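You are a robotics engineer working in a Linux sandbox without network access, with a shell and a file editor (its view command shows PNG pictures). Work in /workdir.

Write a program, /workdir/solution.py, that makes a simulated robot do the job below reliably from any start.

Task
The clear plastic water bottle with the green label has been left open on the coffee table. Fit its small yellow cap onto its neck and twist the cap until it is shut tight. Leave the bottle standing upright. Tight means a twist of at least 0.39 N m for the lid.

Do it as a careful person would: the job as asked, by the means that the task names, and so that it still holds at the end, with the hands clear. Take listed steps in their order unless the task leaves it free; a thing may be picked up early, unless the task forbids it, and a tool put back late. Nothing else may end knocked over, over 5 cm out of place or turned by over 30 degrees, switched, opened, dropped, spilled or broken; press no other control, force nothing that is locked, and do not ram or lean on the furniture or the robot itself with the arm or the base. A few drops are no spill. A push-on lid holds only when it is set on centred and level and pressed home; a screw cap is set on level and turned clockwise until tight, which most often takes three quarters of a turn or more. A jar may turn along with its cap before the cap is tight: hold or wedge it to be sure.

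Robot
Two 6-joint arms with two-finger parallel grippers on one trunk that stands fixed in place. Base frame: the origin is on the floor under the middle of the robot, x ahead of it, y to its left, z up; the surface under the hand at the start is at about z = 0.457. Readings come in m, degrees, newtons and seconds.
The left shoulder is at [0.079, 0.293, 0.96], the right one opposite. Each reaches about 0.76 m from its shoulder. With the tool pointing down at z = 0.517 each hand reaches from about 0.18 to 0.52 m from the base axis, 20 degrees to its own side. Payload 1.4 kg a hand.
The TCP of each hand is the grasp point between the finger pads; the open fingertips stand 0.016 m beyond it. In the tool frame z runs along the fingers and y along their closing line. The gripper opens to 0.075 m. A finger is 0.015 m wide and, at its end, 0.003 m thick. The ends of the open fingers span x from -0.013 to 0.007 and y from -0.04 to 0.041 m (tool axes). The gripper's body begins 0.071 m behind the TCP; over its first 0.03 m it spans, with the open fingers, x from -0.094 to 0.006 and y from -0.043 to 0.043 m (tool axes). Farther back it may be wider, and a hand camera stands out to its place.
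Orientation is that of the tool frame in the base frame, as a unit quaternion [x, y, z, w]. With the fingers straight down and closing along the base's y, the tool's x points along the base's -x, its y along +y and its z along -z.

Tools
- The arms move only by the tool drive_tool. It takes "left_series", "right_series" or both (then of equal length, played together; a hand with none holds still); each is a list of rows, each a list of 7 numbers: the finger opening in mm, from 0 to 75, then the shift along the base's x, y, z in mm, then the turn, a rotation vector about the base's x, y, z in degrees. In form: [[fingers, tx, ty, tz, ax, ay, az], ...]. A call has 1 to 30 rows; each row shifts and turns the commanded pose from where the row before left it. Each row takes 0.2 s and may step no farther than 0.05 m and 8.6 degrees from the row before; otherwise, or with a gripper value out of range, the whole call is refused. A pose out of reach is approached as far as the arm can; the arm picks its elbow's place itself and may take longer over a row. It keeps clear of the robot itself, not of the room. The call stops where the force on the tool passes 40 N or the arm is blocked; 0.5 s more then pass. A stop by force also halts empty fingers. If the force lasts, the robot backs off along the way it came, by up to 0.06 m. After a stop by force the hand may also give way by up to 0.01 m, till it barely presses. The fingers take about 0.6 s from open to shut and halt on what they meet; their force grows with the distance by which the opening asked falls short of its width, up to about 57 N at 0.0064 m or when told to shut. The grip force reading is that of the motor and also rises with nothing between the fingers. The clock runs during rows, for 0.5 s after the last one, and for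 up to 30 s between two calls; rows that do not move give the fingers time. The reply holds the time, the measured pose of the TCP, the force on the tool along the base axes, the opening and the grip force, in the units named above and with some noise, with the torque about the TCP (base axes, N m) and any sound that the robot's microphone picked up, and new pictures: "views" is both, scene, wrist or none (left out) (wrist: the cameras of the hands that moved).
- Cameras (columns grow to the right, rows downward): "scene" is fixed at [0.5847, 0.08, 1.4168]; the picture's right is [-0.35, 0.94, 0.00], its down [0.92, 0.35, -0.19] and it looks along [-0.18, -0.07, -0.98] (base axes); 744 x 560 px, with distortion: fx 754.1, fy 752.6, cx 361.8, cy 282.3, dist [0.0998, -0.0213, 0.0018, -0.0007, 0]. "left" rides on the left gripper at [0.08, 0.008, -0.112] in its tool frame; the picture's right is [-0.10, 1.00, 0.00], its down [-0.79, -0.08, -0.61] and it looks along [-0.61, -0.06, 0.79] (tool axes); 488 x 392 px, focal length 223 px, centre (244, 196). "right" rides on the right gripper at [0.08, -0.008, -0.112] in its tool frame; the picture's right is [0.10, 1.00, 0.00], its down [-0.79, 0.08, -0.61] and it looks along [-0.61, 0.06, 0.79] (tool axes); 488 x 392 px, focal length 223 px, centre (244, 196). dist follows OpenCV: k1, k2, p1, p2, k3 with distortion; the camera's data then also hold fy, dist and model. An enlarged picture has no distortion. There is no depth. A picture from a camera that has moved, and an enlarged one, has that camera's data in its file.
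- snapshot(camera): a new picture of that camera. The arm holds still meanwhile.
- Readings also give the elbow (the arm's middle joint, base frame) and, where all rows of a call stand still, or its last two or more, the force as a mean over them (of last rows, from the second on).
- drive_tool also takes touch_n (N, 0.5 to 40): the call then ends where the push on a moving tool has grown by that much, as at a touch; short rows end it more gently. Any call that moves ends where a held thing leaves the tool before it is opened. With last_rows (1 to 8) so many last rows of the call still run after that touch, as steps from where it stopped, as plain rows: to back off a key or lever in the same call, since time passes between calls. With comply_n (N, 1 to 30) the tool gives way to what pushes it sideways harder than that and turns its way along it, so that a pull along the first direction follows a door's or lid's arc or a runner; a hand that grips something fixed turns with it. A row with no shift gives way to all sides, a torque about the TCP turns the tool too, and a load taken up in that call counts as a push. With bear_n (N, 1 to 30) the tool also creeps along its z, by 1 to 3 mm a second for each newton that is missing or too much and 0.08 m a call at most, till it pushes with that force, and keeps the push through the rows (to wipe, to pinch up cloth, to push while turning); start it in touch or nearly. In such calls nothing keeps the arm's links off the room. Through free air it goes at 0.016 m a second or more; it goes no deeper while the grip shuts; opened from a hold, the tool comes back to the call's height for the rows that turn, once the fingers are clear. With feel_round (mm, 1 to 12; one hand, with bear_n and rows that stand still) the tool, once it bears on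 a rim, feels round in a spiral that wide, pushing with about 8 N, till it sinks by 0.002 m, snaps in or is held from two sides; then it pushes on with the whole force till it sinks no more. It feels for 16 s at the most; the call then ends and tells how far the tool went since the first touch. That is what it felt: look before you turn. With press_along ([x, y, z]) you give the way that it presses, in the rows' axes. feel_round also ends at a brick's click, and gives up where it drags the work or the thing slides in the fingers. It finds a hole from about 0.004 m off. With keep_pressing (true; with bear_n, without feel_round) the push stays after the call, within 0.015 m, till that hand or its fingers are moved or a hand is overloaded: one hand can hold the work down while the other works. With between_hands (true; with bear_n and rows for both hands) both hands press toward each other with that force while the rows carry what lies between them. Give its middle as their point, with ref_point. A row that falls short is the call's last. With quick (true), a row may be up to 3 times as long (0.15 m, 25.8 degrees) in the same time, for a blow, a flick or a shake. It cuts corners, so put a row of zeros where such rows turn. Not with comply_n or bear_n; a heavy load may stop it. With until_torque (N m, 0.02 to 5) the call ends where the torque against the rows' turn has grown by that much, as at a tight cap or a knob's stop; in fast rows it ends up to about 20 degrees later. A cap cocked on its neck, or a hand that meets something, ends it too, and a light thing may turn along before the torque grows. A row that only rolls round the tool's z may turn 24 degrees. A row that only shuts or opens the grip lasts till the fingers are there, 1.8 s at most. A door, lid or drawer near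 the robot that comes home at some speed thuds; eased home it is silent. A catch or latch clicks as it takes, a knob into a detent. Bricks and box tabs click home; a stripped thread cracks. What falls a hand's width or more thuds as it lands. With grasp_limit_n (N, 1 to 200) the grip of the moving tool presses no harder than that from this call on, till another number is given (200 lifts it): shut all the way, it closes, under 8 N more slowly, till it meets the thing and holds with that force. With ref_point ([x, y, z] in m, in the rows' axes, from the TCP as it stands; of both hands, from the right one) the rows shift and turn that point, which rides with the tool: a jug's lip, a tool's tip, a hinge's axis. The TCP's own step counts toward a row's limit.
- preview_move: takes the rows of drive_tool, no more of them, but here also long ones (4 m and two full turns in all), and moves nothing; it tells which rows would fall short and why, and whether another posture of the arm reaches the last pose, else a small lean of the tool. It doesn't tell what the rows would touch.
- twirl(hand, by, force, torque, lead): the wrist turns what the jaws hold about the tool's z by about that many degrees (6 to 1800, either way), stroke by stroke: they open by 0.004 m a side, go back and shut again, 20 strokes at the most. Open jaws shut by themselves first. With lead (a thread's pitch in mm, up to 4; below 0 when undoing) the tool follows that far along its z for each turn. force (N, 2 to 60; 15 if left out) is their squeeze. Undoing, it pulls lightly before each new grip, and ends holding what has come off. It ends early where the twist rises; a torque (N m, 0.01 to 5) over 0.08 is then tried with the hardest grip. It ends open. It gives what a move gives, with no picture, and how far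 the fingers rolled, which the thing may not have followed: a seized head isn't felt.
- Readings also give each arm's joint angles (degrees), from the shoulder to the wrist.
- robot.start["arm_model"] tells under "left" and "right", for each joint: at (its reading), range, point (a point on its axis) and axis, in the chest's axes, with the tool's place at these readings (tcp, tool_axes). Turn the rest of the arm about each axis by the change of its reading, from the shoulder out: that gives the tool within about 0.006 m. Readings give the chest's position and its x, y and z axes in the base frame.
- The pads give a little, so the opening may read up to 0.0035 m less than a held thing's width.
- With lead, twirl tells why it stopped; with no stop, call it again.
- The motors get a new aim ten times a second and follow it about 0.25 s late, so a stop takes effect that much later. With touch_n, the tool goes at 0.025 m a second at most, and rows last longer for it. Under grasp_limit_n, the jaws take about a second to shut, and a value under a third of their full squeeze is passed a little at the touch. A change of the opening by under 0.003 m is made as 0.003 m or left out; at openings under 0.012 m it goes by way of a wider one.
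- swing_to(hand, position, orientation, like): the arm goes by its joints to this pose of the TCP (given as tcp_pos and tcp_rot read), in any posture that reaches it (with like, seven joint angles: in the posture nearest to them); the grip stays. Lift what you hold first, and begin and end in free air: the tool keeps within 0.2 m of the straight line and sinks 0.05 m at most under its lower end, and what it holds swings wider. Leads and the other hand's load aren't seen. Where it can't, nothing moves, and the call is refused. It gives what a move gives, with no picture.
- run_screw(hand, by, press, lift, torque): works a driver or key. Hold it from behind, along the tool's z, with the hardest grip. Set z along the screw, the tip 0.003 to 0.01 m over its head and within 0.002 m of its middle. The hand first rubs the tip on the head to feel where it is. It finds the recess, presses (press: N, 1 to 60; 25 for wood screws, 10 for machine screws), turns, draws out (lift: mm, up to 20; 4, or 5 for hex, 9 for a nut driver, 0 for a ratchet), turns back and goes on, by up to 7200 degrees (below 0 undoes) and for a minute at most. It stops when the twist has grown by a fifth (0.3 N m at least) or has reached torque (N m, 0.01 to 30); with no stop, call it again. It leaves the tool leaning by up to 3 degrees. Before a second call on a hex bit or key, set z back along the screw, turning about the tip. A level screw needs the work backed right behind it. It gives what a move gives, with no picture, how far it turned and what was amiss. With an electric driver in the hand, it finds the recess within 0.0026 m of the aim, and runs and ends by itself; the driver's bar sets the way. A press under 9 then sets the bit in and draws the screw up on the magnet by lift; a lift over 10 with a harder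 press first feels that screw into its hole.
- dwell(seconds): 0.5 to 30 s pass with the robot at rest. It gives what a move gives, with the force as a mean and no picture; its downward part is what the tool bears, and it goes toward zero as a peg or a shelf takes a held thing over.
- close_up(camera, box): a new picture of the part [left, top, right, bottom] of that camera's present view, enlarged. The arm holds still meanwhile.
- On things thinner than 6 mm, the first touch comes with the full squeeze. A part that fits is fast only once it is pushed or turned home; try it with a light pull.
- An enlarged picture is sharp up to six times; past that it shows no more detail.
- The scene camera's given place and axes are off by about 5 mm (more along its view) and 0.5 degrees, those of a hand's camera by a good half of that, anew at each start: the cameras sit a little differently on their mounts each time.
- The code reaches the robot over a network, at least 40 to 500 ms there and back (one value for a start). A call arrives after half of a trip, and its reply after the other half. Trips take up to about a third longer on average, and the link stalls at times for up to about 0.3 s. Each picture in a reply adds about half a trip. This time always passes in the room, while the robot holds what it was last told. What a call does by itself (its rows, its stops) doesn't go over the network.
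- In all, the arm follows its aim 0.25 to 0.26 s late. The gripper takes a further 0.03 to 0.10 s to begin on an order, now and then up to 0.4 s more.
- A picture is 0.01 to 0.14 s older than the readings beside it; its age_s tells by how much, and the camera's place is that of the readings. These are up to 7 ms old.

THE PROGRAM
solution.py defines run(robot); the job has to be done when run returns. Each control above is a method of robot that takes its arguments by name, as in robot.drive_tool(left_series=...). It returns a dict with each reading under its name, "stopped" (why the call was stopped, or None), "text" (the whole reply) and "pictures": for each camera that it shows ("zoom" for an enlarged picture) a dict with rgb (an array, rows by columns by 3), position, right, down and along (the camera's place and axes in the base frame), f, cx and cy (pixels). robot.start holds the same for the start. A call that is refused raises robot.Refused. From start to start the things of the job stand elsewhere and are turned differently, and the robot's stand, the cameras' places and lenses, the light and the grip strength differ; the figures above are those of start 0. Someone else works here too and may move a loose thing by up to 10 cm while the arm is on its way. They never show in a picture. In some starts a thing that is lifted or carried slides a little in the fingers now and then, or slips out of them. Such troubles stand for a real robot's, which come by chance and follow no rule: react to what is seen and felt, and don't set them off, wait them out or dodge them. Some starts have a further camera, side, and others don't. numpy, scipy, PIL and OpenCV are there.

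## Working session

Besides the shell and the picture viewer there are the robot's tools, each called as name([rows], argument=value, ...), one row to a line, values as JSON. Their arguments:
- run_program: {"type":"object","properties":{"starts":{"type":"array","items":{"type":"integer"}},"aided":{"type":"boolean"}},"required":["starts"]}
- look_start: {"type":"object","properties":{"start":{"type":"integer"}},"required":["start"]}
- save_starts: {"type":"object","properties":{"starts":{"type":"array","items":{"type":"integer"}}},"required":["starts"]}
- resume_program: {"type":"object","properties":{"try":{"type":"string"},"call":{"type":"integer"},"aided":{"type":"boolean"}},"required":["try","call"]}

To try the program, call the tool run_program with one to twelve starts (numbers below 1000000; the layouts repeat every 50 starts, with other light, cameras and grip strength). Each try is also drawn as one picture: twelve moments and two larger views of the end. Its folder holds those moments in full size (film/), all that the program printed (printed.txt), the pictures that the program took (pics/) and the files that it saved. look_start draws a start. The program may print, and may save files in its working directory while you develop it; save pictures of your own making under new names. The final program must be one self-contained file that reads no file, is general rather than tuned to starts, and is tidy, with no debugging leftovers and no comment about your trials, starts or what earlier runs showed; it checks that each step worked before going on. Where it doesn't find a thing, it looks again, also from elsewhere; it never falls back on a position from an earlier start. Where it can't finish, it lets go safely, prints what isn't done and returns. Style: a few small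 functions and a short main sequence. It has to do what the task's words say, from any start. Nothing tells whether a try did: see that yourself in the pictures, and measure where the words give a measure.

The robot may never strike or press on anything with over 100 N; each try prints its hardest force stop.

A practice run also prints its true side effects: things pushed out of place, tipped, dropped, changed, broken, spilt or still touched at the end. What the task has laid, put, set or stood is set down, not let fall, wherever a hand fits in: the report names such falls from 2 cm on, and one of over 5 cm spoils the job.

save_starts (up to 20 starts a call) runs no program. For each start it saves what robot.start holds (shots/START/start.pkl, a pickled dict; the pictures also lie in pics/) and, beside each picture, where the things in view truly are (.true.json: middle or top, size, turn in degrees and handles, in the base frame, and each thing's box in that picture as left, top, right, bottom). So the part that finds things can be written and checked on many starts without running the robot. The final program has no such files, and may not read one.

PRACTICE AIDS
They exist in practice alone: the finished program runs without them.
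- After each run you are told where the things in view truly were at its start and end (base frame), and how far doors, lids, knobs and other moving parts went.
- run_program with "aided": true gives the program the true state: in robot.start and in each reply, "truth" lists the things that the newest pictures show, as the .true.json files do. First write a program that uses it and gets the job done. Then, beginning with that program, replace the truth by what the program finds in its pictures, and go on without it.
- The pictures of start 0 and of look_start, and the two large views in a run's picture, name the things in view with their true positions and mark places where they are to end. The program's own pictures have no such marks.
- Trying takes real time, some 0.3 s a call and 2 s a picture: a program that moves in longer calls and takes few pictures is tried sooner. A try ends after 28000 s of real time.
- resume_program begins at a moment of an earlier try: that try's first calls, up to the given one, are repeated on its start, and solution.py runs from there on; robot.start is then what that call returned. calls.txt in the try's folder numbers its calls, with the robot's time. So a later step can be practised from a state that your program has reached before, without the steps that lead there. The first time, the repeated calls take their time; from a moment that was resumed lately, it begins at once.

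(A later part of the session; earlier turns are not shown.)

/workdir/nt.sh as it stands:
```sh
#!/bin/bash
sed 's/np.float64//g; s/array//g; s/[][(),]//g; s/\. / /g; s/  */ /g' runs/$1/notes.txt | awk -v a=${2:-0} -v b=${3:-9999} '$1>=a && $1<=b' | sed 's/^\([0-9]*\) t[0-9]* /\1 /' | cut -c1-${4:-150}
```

```bash
cd /workdir && python3 sm.py 063; ./nt.sh 063_start703 1 75 200 | grep -v "^.*rel " | cut -c1-200 | head -70
```

```text
701: [t204 END turned 0] SU4 PI11 SE21 hT CH43 HO44 MA54 TI55 WF13:.07/.06 WT12:.56/.71 WT2:.59/.73 WI107 WI119
702: [t197 END turned 0] SU4 PI11 SE21 hT CH43 HO44 MA55 TI56 WF13:.08/.07 WT12:.62/.69 WT2:.54/.69 WI109 WI121
703: [t291 END turned 0] SU4 CA11 STOP22:stopped in row 6 (left hand): the held thing left the tool;  !22 stopped in row 6 (left hand): the held thing left ! WI22 SU25 PI32 c(20 25 48) DRAW -5.5 0. 12. SE59 hT CH81 HO82 MA94 c(186 20 15.3 110) CARRY TI105 WF13:.08/.06 WT12:.52/.71 WT2:.51/.68 PU158 CARRY WI163 CA169 CARRY WI188
704: [t204 END turned 0] SU4 PI11 SE21 hT CH47 HO48 MA57 TI58 WF13:.10/.15 WT13:.55/.71 WT2:.62/.69 WI111 WI123
705: [t246 END turned 0] SU4 PI11 SE21 hT CH43 HO44 MA59 c(322 20 16.4 110) CARRY TI70 WF13:-.01/.04 WT13:.52/.67 WT2:.49/.67 PU125 CARRY WI130 WI140
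706: [t222 END turned 0] SU4 T:would meet the robot's body 0.009@8 PI11 SE21 c(4.5 96.9) hT CH51 HO52 c(3.3 95.9 72 0.6) MA68 c(533 0 42.3 130) CARRY TI80 WF12:-.09/-.09 WT15:.53/.67 WT2:.51/.66 PU134 CARRY WI139 c(4.5 95.5) WI155
707: [t220 END turned 0] SU4 PI11 SE21 hT CH43 HO44 MA56 TI57 WF13:.12/.08 WT12:.63/.68 WT2:.52/.62 WI110 WI122
708: [t244 END turned 0] SU4 PI11 SE21 c(3 83.6) hT CH45 HO46 MA56 c(284 0 48.4 130) CARRY TI67 WF13:.03/.03 WT12:.57/.69 WT2:.57/.69 PU118 CARRY WI123 WI135
709: [t213 END turned 0] SU4 PI11 SE21 hT CH44 HO45 MA58 TI62 WF9:.06/.03 WF9:.16/.11 WT8:.60/.63 WT3:.67/.70 WI123 WI137
710: [t175 END turned 0] SU4 PI11 SE22 hT CH42 HO43 MA52 TI53 WF13:.03/.08 WT12:.54/.73 WT2:.52/.69 WI105 WI117
711: [t162 END turned 0] SU4 PI11 SE22 hT CH42 HO43 MA52 TI53 WF13:.04/.06 WT11:.50/.63 WT2:.52/.72 WI105 WI117
712: [t203 END turned 0] SU4 PI17 SE28 hT CH55 HO56 MA65 TI66 WF13:.05/.11 WT12:.60/.69 WT2:.55/.74 WI116 WI128
1 fingers -0.6 -0.5 -0.4 q0.72
1 grain -6.5 -0.4 -7.1 1.4 -3.9 -0.4 sd 0.9 0.9 0.9
4 fingers -0.1 -0.6 0.5 q0.62
4 grain 5.3 -2 -3 0.1 0.4 -0.3 sd 0.9 0.6 0.7
4 SURVEY 
6 measure bottle ok 599.1 48.2 651.9 d 3.1 -0.8 -5.1 lean -0 -0 q0.88 l0.93 
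7 measure cap ok 604.9 -53.9 435.8 d 14.9 -2.4 -27.7 lean 0 -0 q0.83 l1.00 
9 fingers 0.2 -0.1 -1.2 q0.87
9 grain 0.4 -2.9 -4.1 -0.1 0.2 0.1 sd 0.8 0.8 0.6
10 measure bottle ok 599.1 49.5 655.1 d 1.6 0.5 -1.9 lean 0 -0 q0.88 l0.90 
11 measure cap ok 596.3 -50.5 454.2 d 3.3 -0.5 -9.3 lean 0 0 q0.84 l1.00 
11 CARRY_BOTTLE 
13 choose left 0.0 -25.104
15 fingers 0.3 0.6 0.3 q0.75
15 grain None
16 measure bottle ok 598.9 40.2 653.7 d 3.4 -1.6 -3.3 lean -0 -0 q0.92 l0.85 
17 settle left 599 40.7 676.5 miss 0 0 3 sag -0 0.1 -0.1 -0.2 -0 0.1
19 settle left 600 41.6 654.3 miss -2 -1 1 sag -0 0.2 -0.2 -0.2 -0 0.1
20 grip 0 48 left 600.2 41 653.9 lag 0.4 0.9 4.3 F -2.0 0.9 2.7 w 0.0253 53.6
21 appr 4.5 602.2 41 658.2 miss -2 0 5.6 lag -25.7 13.3 -45.4 tilt 45.3 
22 STOP stopped in row 6 left hand: the held thing left the tool; the commanded pose is now the measured one
22 PRINT close_bottle: stopped in row 6 left hand: the held thing left the tool; the commanded pose is now the measured one
22 WITHDRAW 
23 grip 55 left 582.1 40.6 687.8 lag -0.1 0.2 0 F -1.9 0.0 -0.7 w 0.0554 0.0
24 nudge 0 0 59.2 left 583.5 39.5 742.8 lag 0.7 -0.6 -4.1 F 3.7 -1.7 -2.7 w 0.0554 0.0
25 SURVEY 
27 measure bottle ok 584 54.2 650.3 d 3 -0.8 -6.7 lean -0 -0 q0.89 l0.91 
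28 measure cap ok 604.9 -54 435.9 d 16.4 -2.5 -27.6 lean 0 -0 q0.82 l1.00 
30 fingers 0.2 -0 -0.7 q0.87
30 grain 0.2 -1.5 0.1 -0.1 0.2 0.1 sd 0.9 0.9 0.6
31 measure bottle ok 583.3 55.7 653.9 d 0.8 0.7 -3.1 lean 0 -0 q0.87 l0.92 
32 measure cap ok 595.8 -50.8 454 d 4.3 -0.8 -9.5 lean -0 0 q0.82 l1.00 
32 PICK_CAP 
41 choose right 20.0 25 48.
44 grain 1 -5.1 2.4 -0 0.5 1.4 sd 1.1 1.1 0.9
45 measure cap ok 595.4 -49.8 459.3 d 4.7 4 -4.2 lean 0 0 q0.75 l0.99 
46 settle right 595.3 -48.7 483.2 miss 0 -1 2 sag -0.1 0.2 0.1 -0.2 -0.1 -0.1
47 measure cap ok 596.7 -48.1 459.7 d 1.4 1.7 0.4 lean -0 -0 q0.69 l0.98 
48 settle right 584.9 -53.6 463.2 miss 12 6 -1 sag -0.1 0 0.1 -0.3 -0.1 -0.1
49 grip 0 20 right 585.4 -53.5 463.6 lag 3.8 2 5.3 F 4.1 2.3 -0.3 w 0.0306 15.7
49 DRAW -5.5 0 12 
51 settle right 557 -67.5 464.8 miss -3 -3 -1 -3 -1 -1 sag -0.1 -0.1 -0 1.2 -0.1 -0.1
52 grip 55 right 555.5 -68.1 463.3 lag -0.8 1.4 -2.5 F 2.7 1.5 -4.7 w 0.0546 0.0
54 settle right 566.3 -63.5 485.1 miss 6 3 7 2 1 4 sag -0.1 -0.7 -0 0.2 -0 -0.1
55 measure cap ok 568.8 -61.4 461.2 d 0.4 0.8 -2.3 lean -0 0 q0.71 l0.97 
57 settle right 571 -60.9 464.9 miss -5 -3 -6 -2 -1 -1 sag -0.1 -0.1 -0.2 0.3 -0 -0.1
58 grip 0 20 right 571.3 -61.2 464.6 lag 3.8 2.4 4.5 F -1.2 0.2 3.6 w 0.0308 15.8
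59 nudge -13.6 -6.3 30 right 546.8 -72.7 481.1 lag -7.2 -3 -8.2 F 2.7 0.8 -5.8 w 0.0308 16.1
59 SET_CAP_ON 
60 nudge 0 0 265.9 right 554.8 -70.6 749.9 lag -0 -1.1 -5.9 F 0.7 0.5 -1.1 w 0.0306 16.4
61 choose right 0.0 34.188
63 grain None
64 measure bottle ok 584.8 56.4 656.7 d 0.2 0.2 -0.3 lean 0 -0 q0.83 l0.85 
75 happ 19.0
```

```bash
cd /workdir && cp main.py main_v16.py && cp main.py solution.py && cmp main.py solution.py && grep -n "open(\|pickle\|truth\|import" solution.py
```

```text
7:import re
8:from collections import namedtuple
10:import cv2
11:import numpy as np
12:from scipy.optimize import least_squares
13:from scipy.spatial.transform import Rotation
```

run_program(starts=[40,41,42,43,44,45,46,47,48,49])

```text
start 40: the program ran to its end; ended at 182 s after 120 calls; force stops 0; side effects: none; picture: runs/064_start40/film.png
truly, at the start (base frame, m): water bottle middle [0.392, 0.04, 0.563], turned 55.0 degrees; cologne pump middle [0.416, 0.263, 0.621], slid to -0.0 (shut 0.0, open 0.014); lemon cologne bottle middle [0.424, 0.255, 0.526], turned -135.0 degrees; backgammon checker middle [0.188, 0.299, 0.469], turned -135.0 degrees; backgammon checker middle [0.163, 0.274, 0.469], turned -135.0 degrees
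truly, at the end (base frame, m): water bottle middle [0.394, 0.042, 0.563], turned 54.0 degrees; cologne pump middle [0.416, 0.263, 0.621], slid to -0.0 (shut 0.0, open 0.014); lid middle [0.394, 0.042, 0.667], turned -14.0 degrees; lemon cologne bottle middle [0.424, 0.255, 0.526], turned -135.0 degrees; die middle [0.237, 0.449, 0.471], turned -80.0 degrees; backgammon checker middle [0.188, 0.299, 0.469], turned -135.0 degrees; die middle [0.233, 0.488, 0.471], turned -115.0 degrees; backgammon checker middle [0.163, 0.274, 0.469], turned -135.0 degrees; backgammon case middle [0.231, 0.477, 0.471], turned -45.0 degrees; backgammon checker middle [0.409, 0.519, 0.469], turned -135.0 degrees
truly, parts that move: cologne pump slides from 0 (shut) to 14 (open) mm: -0 at the start, -0 to -0 on the way, -0 at the end; television remote channel four key slides from 0 (shut) to 3 (open) mm: -0 at the start, -0 to -0 on the way, -0 at the end; television remote channel three key slides from 0 (shut) to 3 (open) mm: -0 at the start, -0 to -0 on the way, -0 at the end; air conditioner remote power key slides from 0 (shut) to 3 (open) mm: -0 at the start, -0 to -0 on the way, -0 at the end; television remote channel two key slides from 0 (shut) to 3 (open) mm: -0 at the start, -0 to -0 on the way, -0 at the end; television remote channel one key slides from 0 (shut) to 3 (open) mm: -0 at the start, -0 to -0 on the way, -0 at the end; television remote last channel key slides from 0 (shut) to 3 (open) mm: -0 at the start, -0 to -0 on the way, -0 at the end; air conditioner remote warmer key slides from 0 (shut) to 3 (open) mm: -0 at the start, -0 to -0 on the way, -0 at the end

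start 41: the program ran to its end; ended at 197 s after 117 calls; force stops 0; side effects: none; picture: runs/064_start41/film.png
truly, at the start (base frame, m): water bottle middle [0.419, 0.033, 0.563], turned -19.0 degrees; cologne pump middle [0.31, 0.298, 0.621], slid to -0.0 (shut 0.0, open 0.014); lid middle [0.445, -0.049, 0.463], turned -135.0 degrees; lemon cologne bottle middle [0.318, 0.29, 0.526], turned -135.0 degrees; television remote channel three key middle [0.518, 0.167, 0.477], slid to -0.0 (shut 0.0, open 0.003); television remote channel four key middle [0.535, 0.15, 0.477], slid to -0.0 (shut 0.0, open 0.003); television remote channel one key middle [0.535, 0.184, 0.477], slid to -0.0 (shut 0.0, open 0.003); television remote channel two key middle [0.552, 0.167, 0.477], slid to -0.0 (shut 0.0, open 0.003); television remote softer key middle [0.556, 0.205, 0.477], slid to -0.0 (shut 0.0, open 0.003); television remote last channel key middle [0.573, 0.188, 0.477], slid to -0.0 (shut 0.0, open 0.003); television remote louder key middle [0.578, 0.228, 0.477], slid to -0.0 (shut 0.0, open 0.003); television remote middle [0.573, 0.205, 0.466], turned -45.0 degrees; television remote next channel key middle [0.595, 0.211, 0.477], slid to -0.0 (shut 0.0, open 0.003)
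truly, at the end (base frame, m): water bottle middle [0.421, 0.034, 0.563], turned -20.0 degrees; cologne pump middle [0.31, 0.298, 0.621], slid to -0.0 (shut 0.0, open 0.014); lemon cologne bottle middle [0.318, 0.29, 0.526], turned -135.0 degrees; lid middle [0.421, 0.034, 0.667], turned -70.0 degrees; turkish delight middle [0.427, 0.441, 0.478], turned -135.0 degrees; turkish delight middle [0.448, 0.42, 0.478], turned -119.0 degrees; turkish delight middle [0.47, 0.399, 0.478], turned -103.0 degrees; turkish delight middle [0.45, 0.464, 0.478], turned -127.0 degrees; turkish delight middle [0.471, 0.443, 0.478], turned -111.0 degrees; turkish delight middle [0.492, 0.421, 0.478], turned -96.0 degrees; meze plate middle [0.46, 0.431, 0.47], turned -135.0 degrees
truly, parts that move: cologne pump slides from 0 (shut) to 14 (open) mm: -0 at the start, -0 to -0 on the way, -0 at the end; television remote channel three key slides from 0 (shut) to 3 (open) mm: -0 at the start, -0 to -0 on the way, -0 at the end; television remote channel four key slides from 0 (shut) to 3 (open) mm: -0 at the start, -0 to -0 on the way, -0 at the end; television remote channel one key slides from 0 (shut) to 3 (open) mm: -0 at the start, -0 to -0 on the way, -0 at the end; television remote channel two key slides from 0 (shut) to 3 (open) mm: -0 at the start, -0 to -0 on the way, -0 at the end; television remote softer key slides from 0 (shut) to 3 (open) mm: -0 at the start, -0 to -0 on the way, -0 at the end; television remote last channel key slides from 0 (shut) to 3 (open) mm: -0 at the start, -0 to -0 on the way, -0 at the end; television remote louder key slides from 0 (shut) to 3 (open) mm: -0 at the start, -0 to -0 on the way, -0 at the end

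start 42: the program ran to its end; ended at 220 s after 146 calls; force stops 0; side effects: none; picture: runs/064_start42/film.png
truly, at the start (base frame, m): water bottle middle [0.346, -0.011, 0.563], turned -84.0 degrees; cologne pump middle [0.416, 0.263, 0.621], slid to -0.0 (shut 0.0, open 0.014); lemon cologne bottle middle [0.424, 0.255, 0.526], turned -135.0 degrees
truly, at the end (base frame, m): water bottle middle [0.362, -0.005, 0.563], turned -86.0 degrees; cologne pump middle [0.416, 0.263, 0.621], slid to -0.0 (shut 0.0, open 0.014); lemon cologne bottle middle [0.424, 0.255, 0.526], turned -135.0 degrees; lid middle [0.362, -0.005, 0.667], turned -8.0 degrees; backgammon checker middle [0.188, 0.299, 0.469], turned -135.0 degrees; backgammon checker middle [0.163, 0.274, 0.469], turned -135.0 degrees; backgammon case middle [0.231, 0.477, 0.471], turned -45.0 degrees; turkish delight middle [0.533, 0.406, 0.478], turned -135.0 degrees; backgammon checker middle [0.409, 0.519, 0.469], turned -135.0 degrees; turkish delight middle [0.554, 0.385, 0.478], turned -119.0 degrees; turkish delight middle [0.556, 0.429, 0.478], turned -127.0 degrees; turkish delight middle [0.576, 0.363, 0.478], turned -103.0 degrees
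truly, parts that move: cologne pump slides from 0 (shut) to 14 (open) mm: -0 at the start, -0 to -0 on the way, -0 at the end; air conditioner remote cooler key slides from 0 (shut) to 3 (open) mm: -0 at the start, -0 to -0 on the way, -0 at the end; air conditioner remote mode key slides from 0 (shut) to 3 (open) mm: -0 at the start, -0 to -0 on the way, -0 at the end; television remote mute key slides from 0 (shut) to 3 (open) mm: -0 at the start, -0 to -0 on the way, -0 at the end; handset drawer slides from 0 (shut) to 208 (open) mm: 0 at the start, 0 to 0 on the way, 0 at the end; television remote power key slides from 0 (shut) to 3 (open) mm: -0 at the start, -0 to -0 on the way, -0 at the end; television remote channel four key slides from 0 (shut) to 3 (open) mm: -0 at the start, -0 to -0 on the way, -0 at the end; television remote channel three key slides from 0 (shut) to 3 (open) mm: -0 at the start, -0 to -0 on the way, -0 at the end

start 43: the program ran to its end; ended at 195 s after 120 calls; force stops 0; side effects: none; picture: runs/064_start43/film.png
truly, at the start (base frame, m): water bottle middle [0.385, 0.132, 0.563], turned -125.0 degrees; cologne pump middle [0.451, 0.298, 0.621], slid to -0.0 (shut 0.0, open 0.014); lemon cologne bottle middle [0.46, 0.29, 0.526], turned -135.0 degrees; backgammon checker middle [0.224, 0.334, 0.469], turned -135.0 degrees; backgammon checker middle [0.199, 0.309, 0.469], turned -135.0 degrees; television remote channel three key middle [0.659, 0.167, 0.477], slid to -0.0 (shut 0.0, open 0.003); turkish delight middle [0.59, 0.42, 0.478], turned -119.0 degrees; turkish delight middle [0.568, 0.441, 0.478], turned -135.0 degrees; turkish delight middle [0.611, 0.399, 0.478], turned -103.0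 degrees; television remote channel one key middle [0.676, 0.184, 0.477], slid to -0.0 (shut 0.0, open 0.003); die middle [0.272, 0.484, 0.471], turned -80.0 degrees; television remote channel four key middle [0.676, 0.15, 0.477], slid to -0.0 (shut 0.0, open 0.003); meze plate middle [0.601, 0.431, 0.47], turned -135.0 degrees; television remote softer key middle [0.697, 0.205, 0.477], slid to -0.0 (shut 0.0, open 0.003); television remote channel two key middle [0.693, 0.167, 0.477], slid to -0.0 (shut 0.0, open 0.003)
truly, at the end (base frame, m): water bottle middle [0.386, 0.135, 0.563], turned -126.0 degrees; cologne pump middle [0.451, 0.298, 0.621], slid to -0.0 (shut 0.0, open 0.014); lid middle [0.386, 0.135, 0.667], turned -12.0 degrees; lemon cologne bottle middle [0.46, 0.29, 0.526], turned -135.0 degrees; backgammon checker middle [0.224, 0.334, 0.469], turned -135.0 degrees; backgammon checker middle [0.199, 0.309, 0.469], turned -135.0 degrees; die middle [0.272, 0.484, 0.471], turned -80.0 degrees; die middle [0.269, 0.523, 0.471], turned -115.0 degrees; backgammon case middle [0.266, 0.512, 0.471], turned -45.0 degrees
truly, parts that move: cologne pump slides from 0 (shut) to 14 (open) mm: -0 at the start, -0 to -0 on the way, -0 at the end; television remote channel three key slides from 0 (shut) to 3 (open) mm: -0 at the start, -0 to -0 on the way, -0 at the end; television remote channel one key slides from 0 (shut) to 3 (open) mm: -0 at the start, -0 to -0 on the way, -0 at the end; television remote channel four key slides from 0 (shut) to 3 (open) mm: -0 at the start, -0 to -0 on the way, -0 at the end; television remote softer key slides from 0 (shut) to 3 (open) mm: -0 at the start, -0 to -0 on the way, -0 at the end; television remote channel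 two key slides from 0 (shut) to 3 (open) mm: -0 at the start, -0 to -0 on the way, -0 at the end; air conditioner remote power key slides from 0 (shut) to 3 (open) mm: -0 at the start, -0 to -0 on the way, -0 at the end; television remote last channel key slides from 0 (shut) to 3 (open) mm: -0 at the start, -0 to -0 on the way, -0 at the end

start 44: the program ran to its end; ended at 186 s after 118 calls; force stops 0; side effects: none; picture: runs/064_start44/film.png
truly, at the start (base frame, m): water bottle middle [0.387, -0.003, 0.563], turned 25.0 degrees; cologne pump middle [0.416, 0.263, 0.621], slid to -0.0 (shut 0.0, open 0.014); lemon cologne bottle middle [0.424, 0.255, 0.526], turned -135.0 degrees; lid middle [0.552, -0.085, 0.463], turned -135.0 degrees; backgammon checker middle [0.188, 0.299, 0.469], turned -135.0 degrees; backgammon checker middle [0.163, 0.274, 0.469], turned -135.0 degrees
truly, at the end (base frame, m): water bottle middle [0.39, -0.002, 0.563], turned 23.0 degrees; cologne pump middle [0.416, 0.263, 0.621], slid to -0.0 (shut 0.0, open 0.014); lemon cologne bottle middle [0.424, 0.255, 0.526], turned -135.0 degrees; lid middle [0.39, -0.002, 0.667], turned -18.0 degrees; backgammon checker middle [0.188, 0.299, 0.469], turned -135.0 degrees; die middle [0.237, 0.449, 0.471], turned -80.0 degrees; backgammon checker middle [0.163, 0.274, 0.469], turned -135.0 degrees; turkish delight middle [0.533, 0.406, 0.478], turned -135.0 degrees; backgammon case middle [0.231, 0.477, 0.471], turned -45.0 degrees; backgammon checker middle [0.409, 0.519, 0.469], turned -135.0 degrees; turkish delight middle [0.554, 0.385, 0.478], turned -119.0 degrees; turkish delight middle [0.556, 0.429, 0.478], turned -127.0 degrees
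truly, parts that move: cologne pump slides from 0 (shut) to 14 (open) mm: -0 at the start, -0 to -0 on the way, -0 at the end; handset drawer slides from 0 (shut) to 208 (open) mm: 0 at the start, 0 to 0 on the way, 0 at the end; television remote channel four key slides from 0 (shut) to 3 (open) mm: -0 at the start, -0 to -0 on the way, -0 at the end; television remote channel three key slides from 0 (shut) to 3 (open) mm: -0 at the start, -0 to -0 on the way, -0 at the end; air conditioner remote power key slides from 0 (shut) to 3 (open) mm: -0 at the start, -0 to -0 on the way, -0 at the end; television remote channel two key slides from 0 (shut) to 3 (open) mm: -0 at the start, -0 to -0 on the way, -0 at the end; television remote channel one key slides from 0 (shut) to 3 (open) mm: -0 at the start, -0 to -0 on the way, -0 at the end; television remote last channel key slides from 0 (shut) to 3 (open) mm: -0 at the start, -0 to -0 on the way, -0 at the end

start 45: the program ran to its end; ended at 226 s after 154 calls; force stops 0; side effects: none; picture: runs/064_start45/film.png
truly, at the start (base frame, m): water bottle middle [0.607, 0.059, 0.563], turned 137.0 degrees; cologne pump middle [0.416, 0.333, 0.621], slid to -0.0 (shut 0.0, open 0.014); lemon cologne bottle middle [0.424, 0.325, 0.526], turned -135.0 degrees; lid middle [0.552, -0.014, 0.463], turned -135.0 degrees; television remote channel three key middle [0.624, 0.202, 0.477], slid to -0.0 (shut 0.0, open 0.003); television remote channel four key middle [0.641, 0.185, 0.477], slid to -0.0 (shut 0.0, open 0.003); television remote channel one key middle [0.641, 0.219, 0.477], slid to -0.0 (shut 0.0, open 0.003); television remote channel two key middle [0.658, 0.202, 0.477],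 slid to -0.0 (shut 0.0, open 0.003); television remote softer key middle [0.662, 0.24, 0.477], slid to -0.0 (shut 0.0, open 0.003); television remote last channel key middle [0.679, 0.223, 0.477], slid to -0.0 (shut 0.0, open 0.003)
truly, at the end (base frame, m): water bottle middle [0.596, 0.057, 0.563], turned 135.0 degrees; cologne pump middle [0.416, 0.333, 0.621], slid to -0.0 (shut 0.0, open 0.014); lemon cologne bottle middle [0.424, 0.325, 0.526], turned -135.0 degrees; backgammon checker middle [0.188, 0.369, 0.469], turned -135.0 degrees; backgammon checker middle [0.163, 0.344, 0.469], turned -135.0 degrees; lid middle [0.596, 0.057, 0.667], turned -28.0 degrees
truly, parts that move: cologne pump slides from 0 (shut) to 14 (open) mm: -0 at the start, -0 to -0 on the way, -0 at the end; television remote channel three key slides from 0 (shut) to 3 (open) mm: -0 at the start, -0 to -0 on the way, -0 at the end; television remote channel four key slides from 0 (shut) to 3 (open) mm: -0 at the start, -0 to -0 on the way, -0 at the end; television remote channel one key slides from 0 (shut) to 3 (open) mm: -0 at the start, -0 to -0 on the way, -0 at the end; television remote channel two key slides from 0 (shut) to 3 (open) mm: -0 at the start, -0 to -0 on the way, -0 at the end; television remote softer key slides from 0 (shut) to 3 (open) mm: -0 at the start, -0 to -0 on the way, -0 at the end; television remote last channel key slides from 0 (shut) to 3 (open) mm: -0 at the start, -0 to -0 on the way, -0 at the end; air conditioner remote power key slides from 0 (shut) to 3 (open) mm: -0 at the start, -0 to -0 on the way, -0 at the end

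start 46: the program ran to its end; ended at 194 s after 120 calls; force stops 0; side effects: none; picture: runs/064_start46/film.png
truly, at the start (base frame, m): water bottle middle [0.445, 0.076, 0.563], turned -34.0 degrees; cologne pump middle [0.345, 0.263, 0.621], slid to -0.0 (shut 0.0, open 0.014); lemon cologne bottle middle [0.354, 0.255, 0.526], turned -135.0 degrees; television remote channel three key middle [0.553, 0.132, 0.477], slid to -0.0 (shut 0.0, open 0.003); lid middle [0.481, -0.085, 0.463], turned -135.0 degrees; television remote channel one key middle [0.57, 0.148, 0.477], slid to -0.0 (shut 0.0, open 0.003); television remote channel four key middle [0.57, 0.115, 0.477], slid to -0.0 (shut 0.0, open 0.003)
truly, at the end (base frame, m): water bottle middle [0.446, 0.078, 0.563], turned -35.0 degrees; cologne pump middle [0.345, 0.263, 0.621], slid to -0.0 (shut 0.0, open 0.014); lid middle [0.446, 0.078, 0.667], turned -18.0 degrees; lemon cologne bottle middle [0.354, 0.255, 0.526], turned -135.0 degrees; turkish delight middle [0.462, 0.406, 0.478], turned -135.0 degrees; turkish delight middle [0.484, 0.385, 0.478], turned -119.0 degrees; turkish delight middle [0.505, 0.363, 0.478], turned -103.0 degrees; turkish delight middle [0.485, 0.429, 0.478], turned -127.0 degrees; turkish delight middle [0.506, 0.407, 0.478], turned -111.0 degrees; meze plate middle [0.495, 0.396, 0.47], turned -135.0 degrees; turkish delight middle [0.528, 0.386, 0.478], turned -96.0 degrees; backgammon checker middle [0.338, 0.519, 0.469], turned -135.0 degrees
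truly, parts that move: cologne pump slides from 0 (shut) to 14 (open) mm: -0 at the start, -0 to -0 on the way, -0 at the end; television remote channel three key slides from 0 (shut) to 3 (open) mm: -0 at the start, -0 to -0 on the way, -0 at the end; television remote channel one key slides from 0 (shut) to 3 (open) mm: -0 at the start, -0 to -0 on the way, -0 at the end; television remote channel four key slides from 0 (shut) to 3 (open) mm: -0 at the start, -0 to -0 on the way, -0 at the end; television remote channel two key slides from 0 (shut) to 3 (open) mm: -0 at the start, -0 to -0 on the way, -0 at the end; television remote softer key slides from 0 (shut) to 3 (open) mm: -0 at the start, -0 to -0 on the way, -0 at the end; television remote last channel key slides from 0 (shut) to 3 (open) mm: -0 at the start, -0 to -0 on the way, -0 at the end; air conditioner remote power key slides from 0 (shut) to 3 (open) mm: -0 at the start, -0 to -0 on the way, -0 at the end

start 47: the program ran to its end; ended at 176 s after 120 calls; force stops 0; side effects: none; picture: runs/064_start47/film.png
truly, at the start (base frame, m): water bottle middle [0.421, 0.015, 0.563], turned 170.0 degrees; cologne pump middle [0.381, 0.298, 0.621], slid to -0.0 (shut 0.0, open 0.014); lemon cologne bottle middle [0.389, 0.29, 0.526], turned -135.0 degrees; lid middle [0.516, -0.049, 0.463], turned -135.0 degrees; television remote channel three key middle [0.588, 0.167, 0.477], slid to -0.0 (shut 0.0, open 0.003); television remote channel four key middle [0.605, 0.15, 0.477], slid to -0.0 (shut 0.0, open 0.003); television remote channel one key middle [0.605, 0.184, 0.477], slid to -0.0 (shut 0.0, open 0.003); television remote channel two key middle [0.622,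 0.167, 0.477], slid to -0.0 (shut 0.0, open 0.003); television remote softer key middle [0.626, 0.205, 0.477], slid to -0.0 (shut 0.0, open 0.003); television remote last channel key middle [0.643, 0.188, 0.477], slid to -0.0 (shut 0.0, open 0.003); television remote louder key middle [0.649, 0.228, 0.477], slid to -0.0 (shut 0.0, open 0.003); television remote middle [0.643, 0.205, 0.466], turned -45.0 degrees
truly, at the end (base frame, m): water bottle middle [0.423, 0.016, 0.563], turned 166.0 degrees; cologne pump middle [0.381, 0.298, 0.621], slid to -0.0 (shut 0.0, open 0.014); lemon cologne bottle middle [0.389, 0.29, 0.526], turned -135.0 degrees; lid middle [0.423, 0.016, 0.667], turned -28.0 degrees; turkish delight middle [0.498, 0.441, 0.478], turned -135.0 degrees; backgammon checker middle [0.153, 0.334, 0.469], turned -135.0 degrees; turkish delight middle [0.519, 0.42, 0.478], turned -119.0 degrees; turkish delight middle [0.54, 0.399, 0.478], turned -103.0 degrees; backgammon checker middle [0.128, 0.309, 0.469], turned -135.0 degrees; die middle [0.202, 0.484, 0.471], turned -80.0 degrees; turkish delight middle [0.52, 0.464, 0.478], turned -127.0 degrees; turkish delight middle [0.541, 0.443, 0.478], turned -111.0 degrees; meze plate middle [0.53, 0.431, 0.47], turned -135.0 degrees
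truly, parts that move: cologne pump slides from 0 (shut) to 14 (open) mm: -0 at the start, -0 to -0 on the way, -0 at the end; television remote channel three key slides from 0 (shut) to 3 (open) mm: -0 at the start, -0 to -0 on the way, -0 at the end; television remote channel four key slides from 0 (shut) to 3 (open) mm: -0 at the start, -0 to -0 on the way, -0 at the end; television remote channel one key slides from 0 (shut) to 3 (open) mm: -0 at the start, -0 to -0 on the way, -0 at the end; television remote channel two key slides from 0 (shut) to 3 (open) mm: -0 at the start, -0 to -0 on the way, -0 at the end; television remote softer key slides from 0 (shut) to 3 (open) mm: -0 at the start, -0 to -0 on the way, -0 at the end; television remote last channel key slides from 0 (shut) to 3 (open) mm: -0 at the start, -0 to -0 on the way, -0 at the end; television remote louder key slides from 0 (shut) to 3 (open) mm: -0 at the start, -0 to -0 on the way, -0 at the end

start 48: the program ran to its end; ended at 258 s after 155 calls; force stops 0; side effects: none; picture: runs/064_start48/film.png
truly, at the start (base frame, m): water bottle middle [0.279, 0.023, 0.563], turned 31.0 degrees; cologne pump middle [0.345, 0.263, 0.621], slid to -0.0 (shut 0.0, open 0.014); lemon cologne bottle middle [0.354, 0.255, 0.526], turned -135.0 degrees; lid middle [0.481, -0.085, 0.463], turned -135.0 degrees
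truly, at the end (base frame, m): water bottle middle [0.296, 0.024, 0.563], turned 27.0 degrees; cologne pump middle [0.345, 0.263, 0.621], slid to -0.0 (shut 0.0, open 0.014); lemon cologne bottle middle [0.354, 0.255, 0.526], turned -135.0 degrees; lid middle [0.296, 0.024, 0.667], turned 15.0 degrees; turkish delight middle [0.462, 0.406, 0.478], turned -135.0 degrees; turkish delight middle [0.484, 0.385, 0.478], turned -119.0 degrees; turkish delight middle [0.505, 0.363, 0.478], turned -103.0 degrees; turkish delight middle [0.485, 0.429, 0.478], turned -127.0 degrees; turkish delight middle [0.506, 0.407, 0.478], turned -111.0 degrees; meze plate middle [0.495, 0.396, 0.47], turned -135.0 degrees; backgammon checker middle [0.338, 0.519, 0.469], turned -135.0 degrees; die middle [0.166, 0.449, 0.471], turned -80.0 degrees; turkish delight middle [0.528, 0.386, 0.478], turned -96.0 degrees; backgammon checker middle [0.118, 0.299, 0.469], turned -135.0 degrees
truly, parts that move: cologne pump slides from 0 (shut) to 14 (open) mm: -0 at the start, -0 to -0 on the way, -0 at the end; television remote channel four key slides from 0 (shut) to 3 (open) mm: -0 at the start, -0 to -0 on the way, -0 at the end; air conditioner remote power key slides from 0 (shut) to 3 (open) mm: -0 at the start, -0 to -0 on the way, -0 at the end; television remote channel three key slides from 0 (shut) to 3 (open) mm: -0 at the start, -0 to -0 on the way, -0 at the end; air conditioner remote warmer key slides from 0 (shut) to 3 (open) mm: -0 at the start, -0 to -0 on the way, -0 at the end; air conditioner remote cooler key slides from 0 (shut) to 3 (open) mm: -0 at the start, -0 to -0 on the way, -0 at the end; television remote softer key slides from 0 (shut) to 3 (open) mm: -0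 at the start, -0 to -0 on the way, -0 at the end; television remote louder key slides from 0 (shut) to 3 (open) mm: -0 at the start, -0 to -0 on the way, -0 at the end

start 49: the program ran to its end; ended at 176 s after 118 calls; force stops 0; side effects: none; picture: runs/064_start49/film.png
truly, at the start (base frame, m): water bottle middle [0.377, 0.094, 0.563], turned -48.0 degrees; cologne pump middle [0.416, 0.263, 0.621], slid to -0.0 (shut 0.0, open 0.014); lemon cologne bottle middle [0.424, 0.255, 0.526], turned -135.0 degrees; backgammon checker middle [0.188, 0.299, 0.469], turned -135.0 degrees; backgammon checker middle [0.163, 0.274, 0.469], turned -135.0 degrees; television remote channel three key middle [0.624, 0.132, 0.477], slid to -0.0 (shut 0.0, open 0.003); television remote channel one key middle [0.641, 0.148, 0.477], slid to -0.0 (shut 0.0, open 0.003); television remote channel four key middle [0.641, 0.115, 0.477], slid to -0.0 (shut 0.0, open 0.003); turkish delight middle [0.576, 0.363, 0.478], turned -103.0 degrees; turkish delight middle [0.554, 0.385, 0.478], turned -119.0 degrees; television remote channel two key middle [0.658, 0.132, 0.477], slid to -0.0 (shut 0.0, open 0.003)
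truly, at the end (base frame, m): water bottle middle [0.378, 0.096, 0.563], turned -49.0 degrees; cologne pump middle [0.416, 0.263, 0.621], slid to -0.0 (shut 0.0, open 0.014); lid middle [0.378, 0.096, 0.667], turned -8.0 degrees; lemon cologne bottle middle [0.424, 0.255, 0.526], turned -135.0 degrees; backgammon checker middle [0.188, 0.299, 0.469], turned -135.0 degrees; die middle [0.237, 0.449, 0.471], turned -80.0 degrees; backgammon checker middle [0.163, 0.274, 0.469], turned -135.0 degrees; die middle [0.233, 0.488, 0.471], turned -115.0 degrees; backgammon case middle [0.231, 0.477, 0.471], turned -45.0 degrees; turkish delight middle [0.533, 0.406, 0.478], turned -135.0 degrees; backgammon checker middle [0.409, 0.519, 0.469], turned -135.0 degrees; turkish delight middle [0.554, 0.385, 0.478], turned -119.0 degrees
truly, parts that move: cologne pump slides from 0 (shut) to 14 (open) mm: -0 at the start, -0 to -0 on the way, -0 at the end; television remote channel three key slides from 0 (shut) to 3 (open) mm: -0 at the start, -0 to -0 on the way, -0 at the end; television remote channel one key slides from 0 (shut) to 3 (open) mm: -0 at the start, -0 to -0 on the way, -0 at the end; television remote channel four key slides from 0 (shut) to 3 (open) mm: -0 at the start, -0 to -0 on the way, -0 at the end; television remote channel two key slides from 0 (shut) to 3 (open) mm: -0 at the start, -0 to -0 on the way, -0 at the end; air conditioner remote power key slides from 0 (shut) to 3 (open) mm: -0 at the start, -0 to -0 on the way, -0 at the end; air conditioner remote warmer key slides from 0 (shut) to 3 (open) mm: -0 at the start, -0 to -0 on the way, -0 at the end; air conditioner remote cooler key slides from 0 (shut) to 3 (open) mm: -0 at the start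, -0 to -0 on the way, -0 at the end
```

```bash
cd /workdir && for s in 40 41 42 43 44 45 46 47 48 49; do echo "$s printed: [$(cat runs/064_start$s/printed.txt 2>/dev/null | head -3)]"; done; ls runs/064_start45; sed -n 100,104p runs/064_start45/calls.txt | cut -c1-400; python3 - <<'E'
import cv2, numpy as np
tiles=[]
for s in range(40,50):
    im=cv2.imread(f'runs/064_start{s}/film.png')
    t=cv2.resize(im[600:1000,40:600],(392,280),interpolation=cv2.INTER_AREA)
    cv2.putText(t,str(s),(4,22),0,0.8,(255,255,255),2)
    tiles.append(t)
tiles+= [0*tiles[0]]*2
cv2.imwrite('ends.png',np.vstack([np.hstack(tiles[i:i+4]) for i in (0,4,8)]))
E
```

```text
40 printed: []
41 printed: []
42 printed: []
43 printed: []
44 printed: []
45 printed: []
46 printed: []
47 printed: []
48 printed: []
49 printed: []
calls.txt
film
film.png
pics
printed.txt
solution.py
100 142.2 s drive_tool
101 143.0 s drive_tool
102 144.2 s drive_tool
103 145.4 s drive_tool
104 146.6 s drive_tool
```

View /workdir/ends.png

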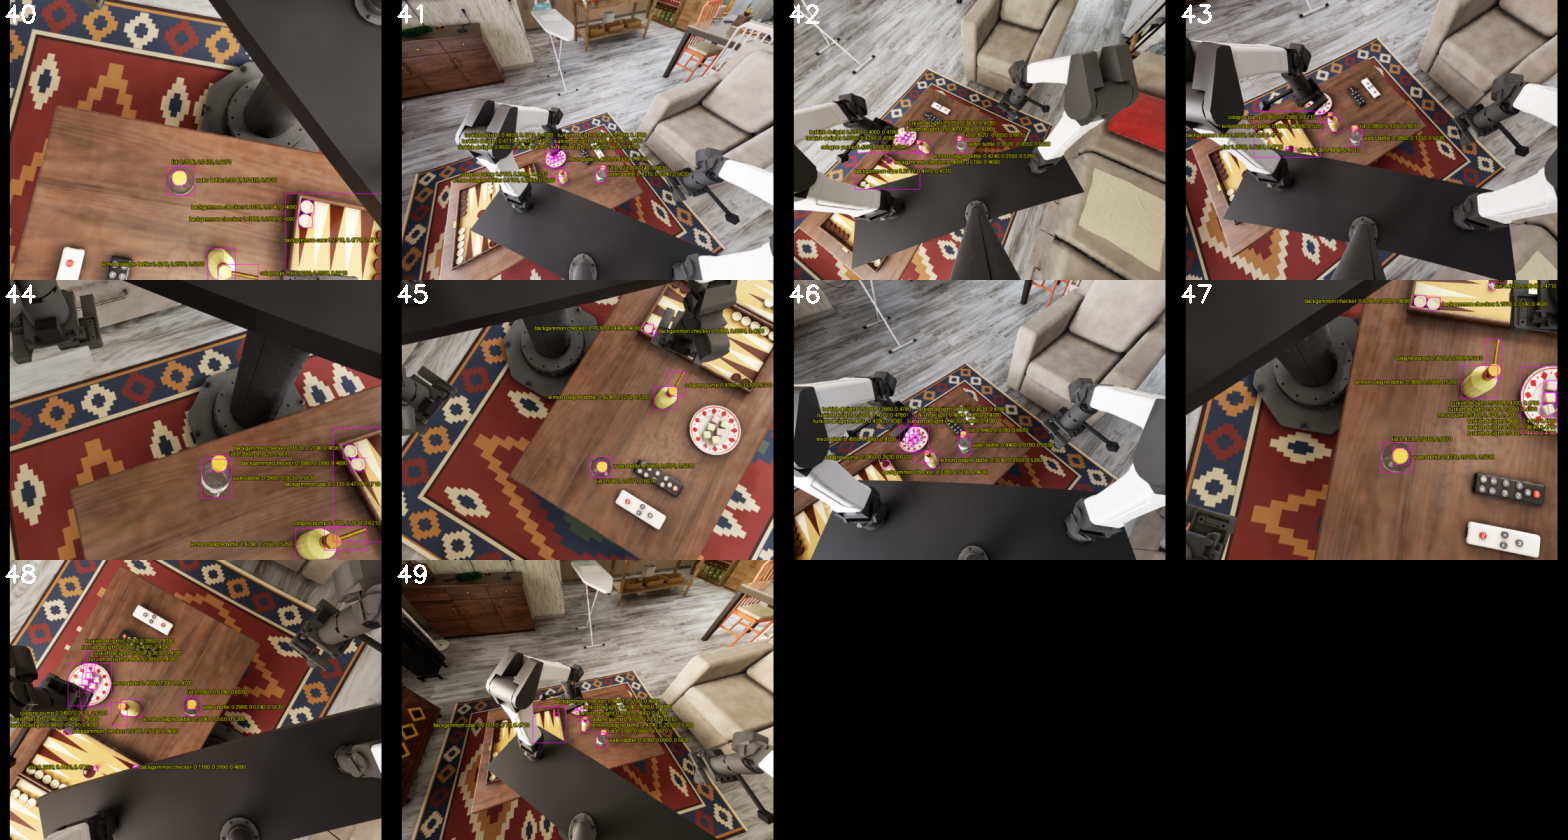

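View /workdir/runs/064_start45/film.png

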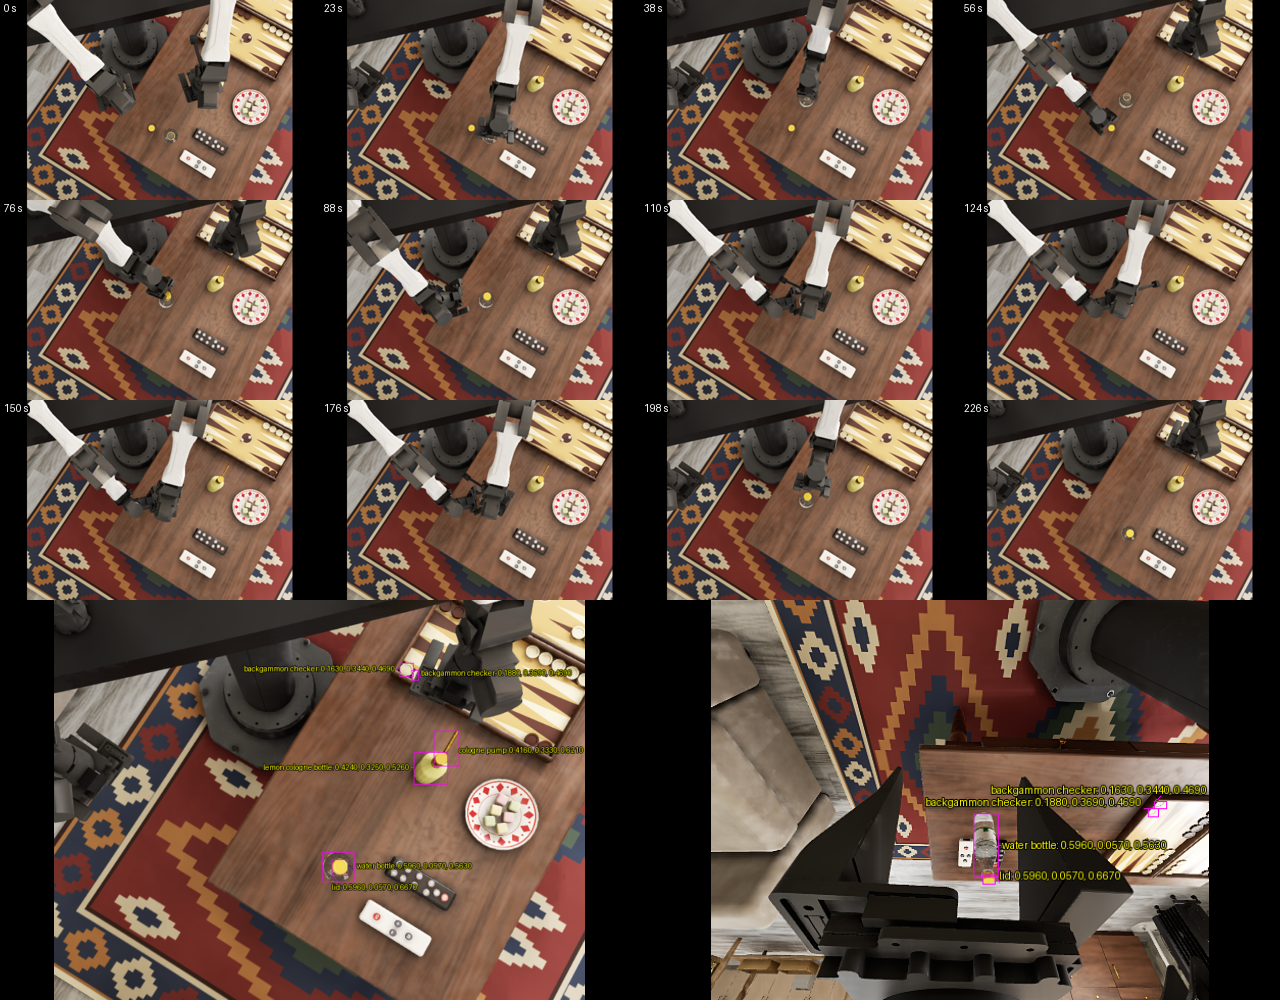

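```bash
cd /workdir && cmp solution.py runs/064_start49/solution.py && cmp solution.py main.py && echo "final file is the tested one"
```

```text
final file is the tested one
```

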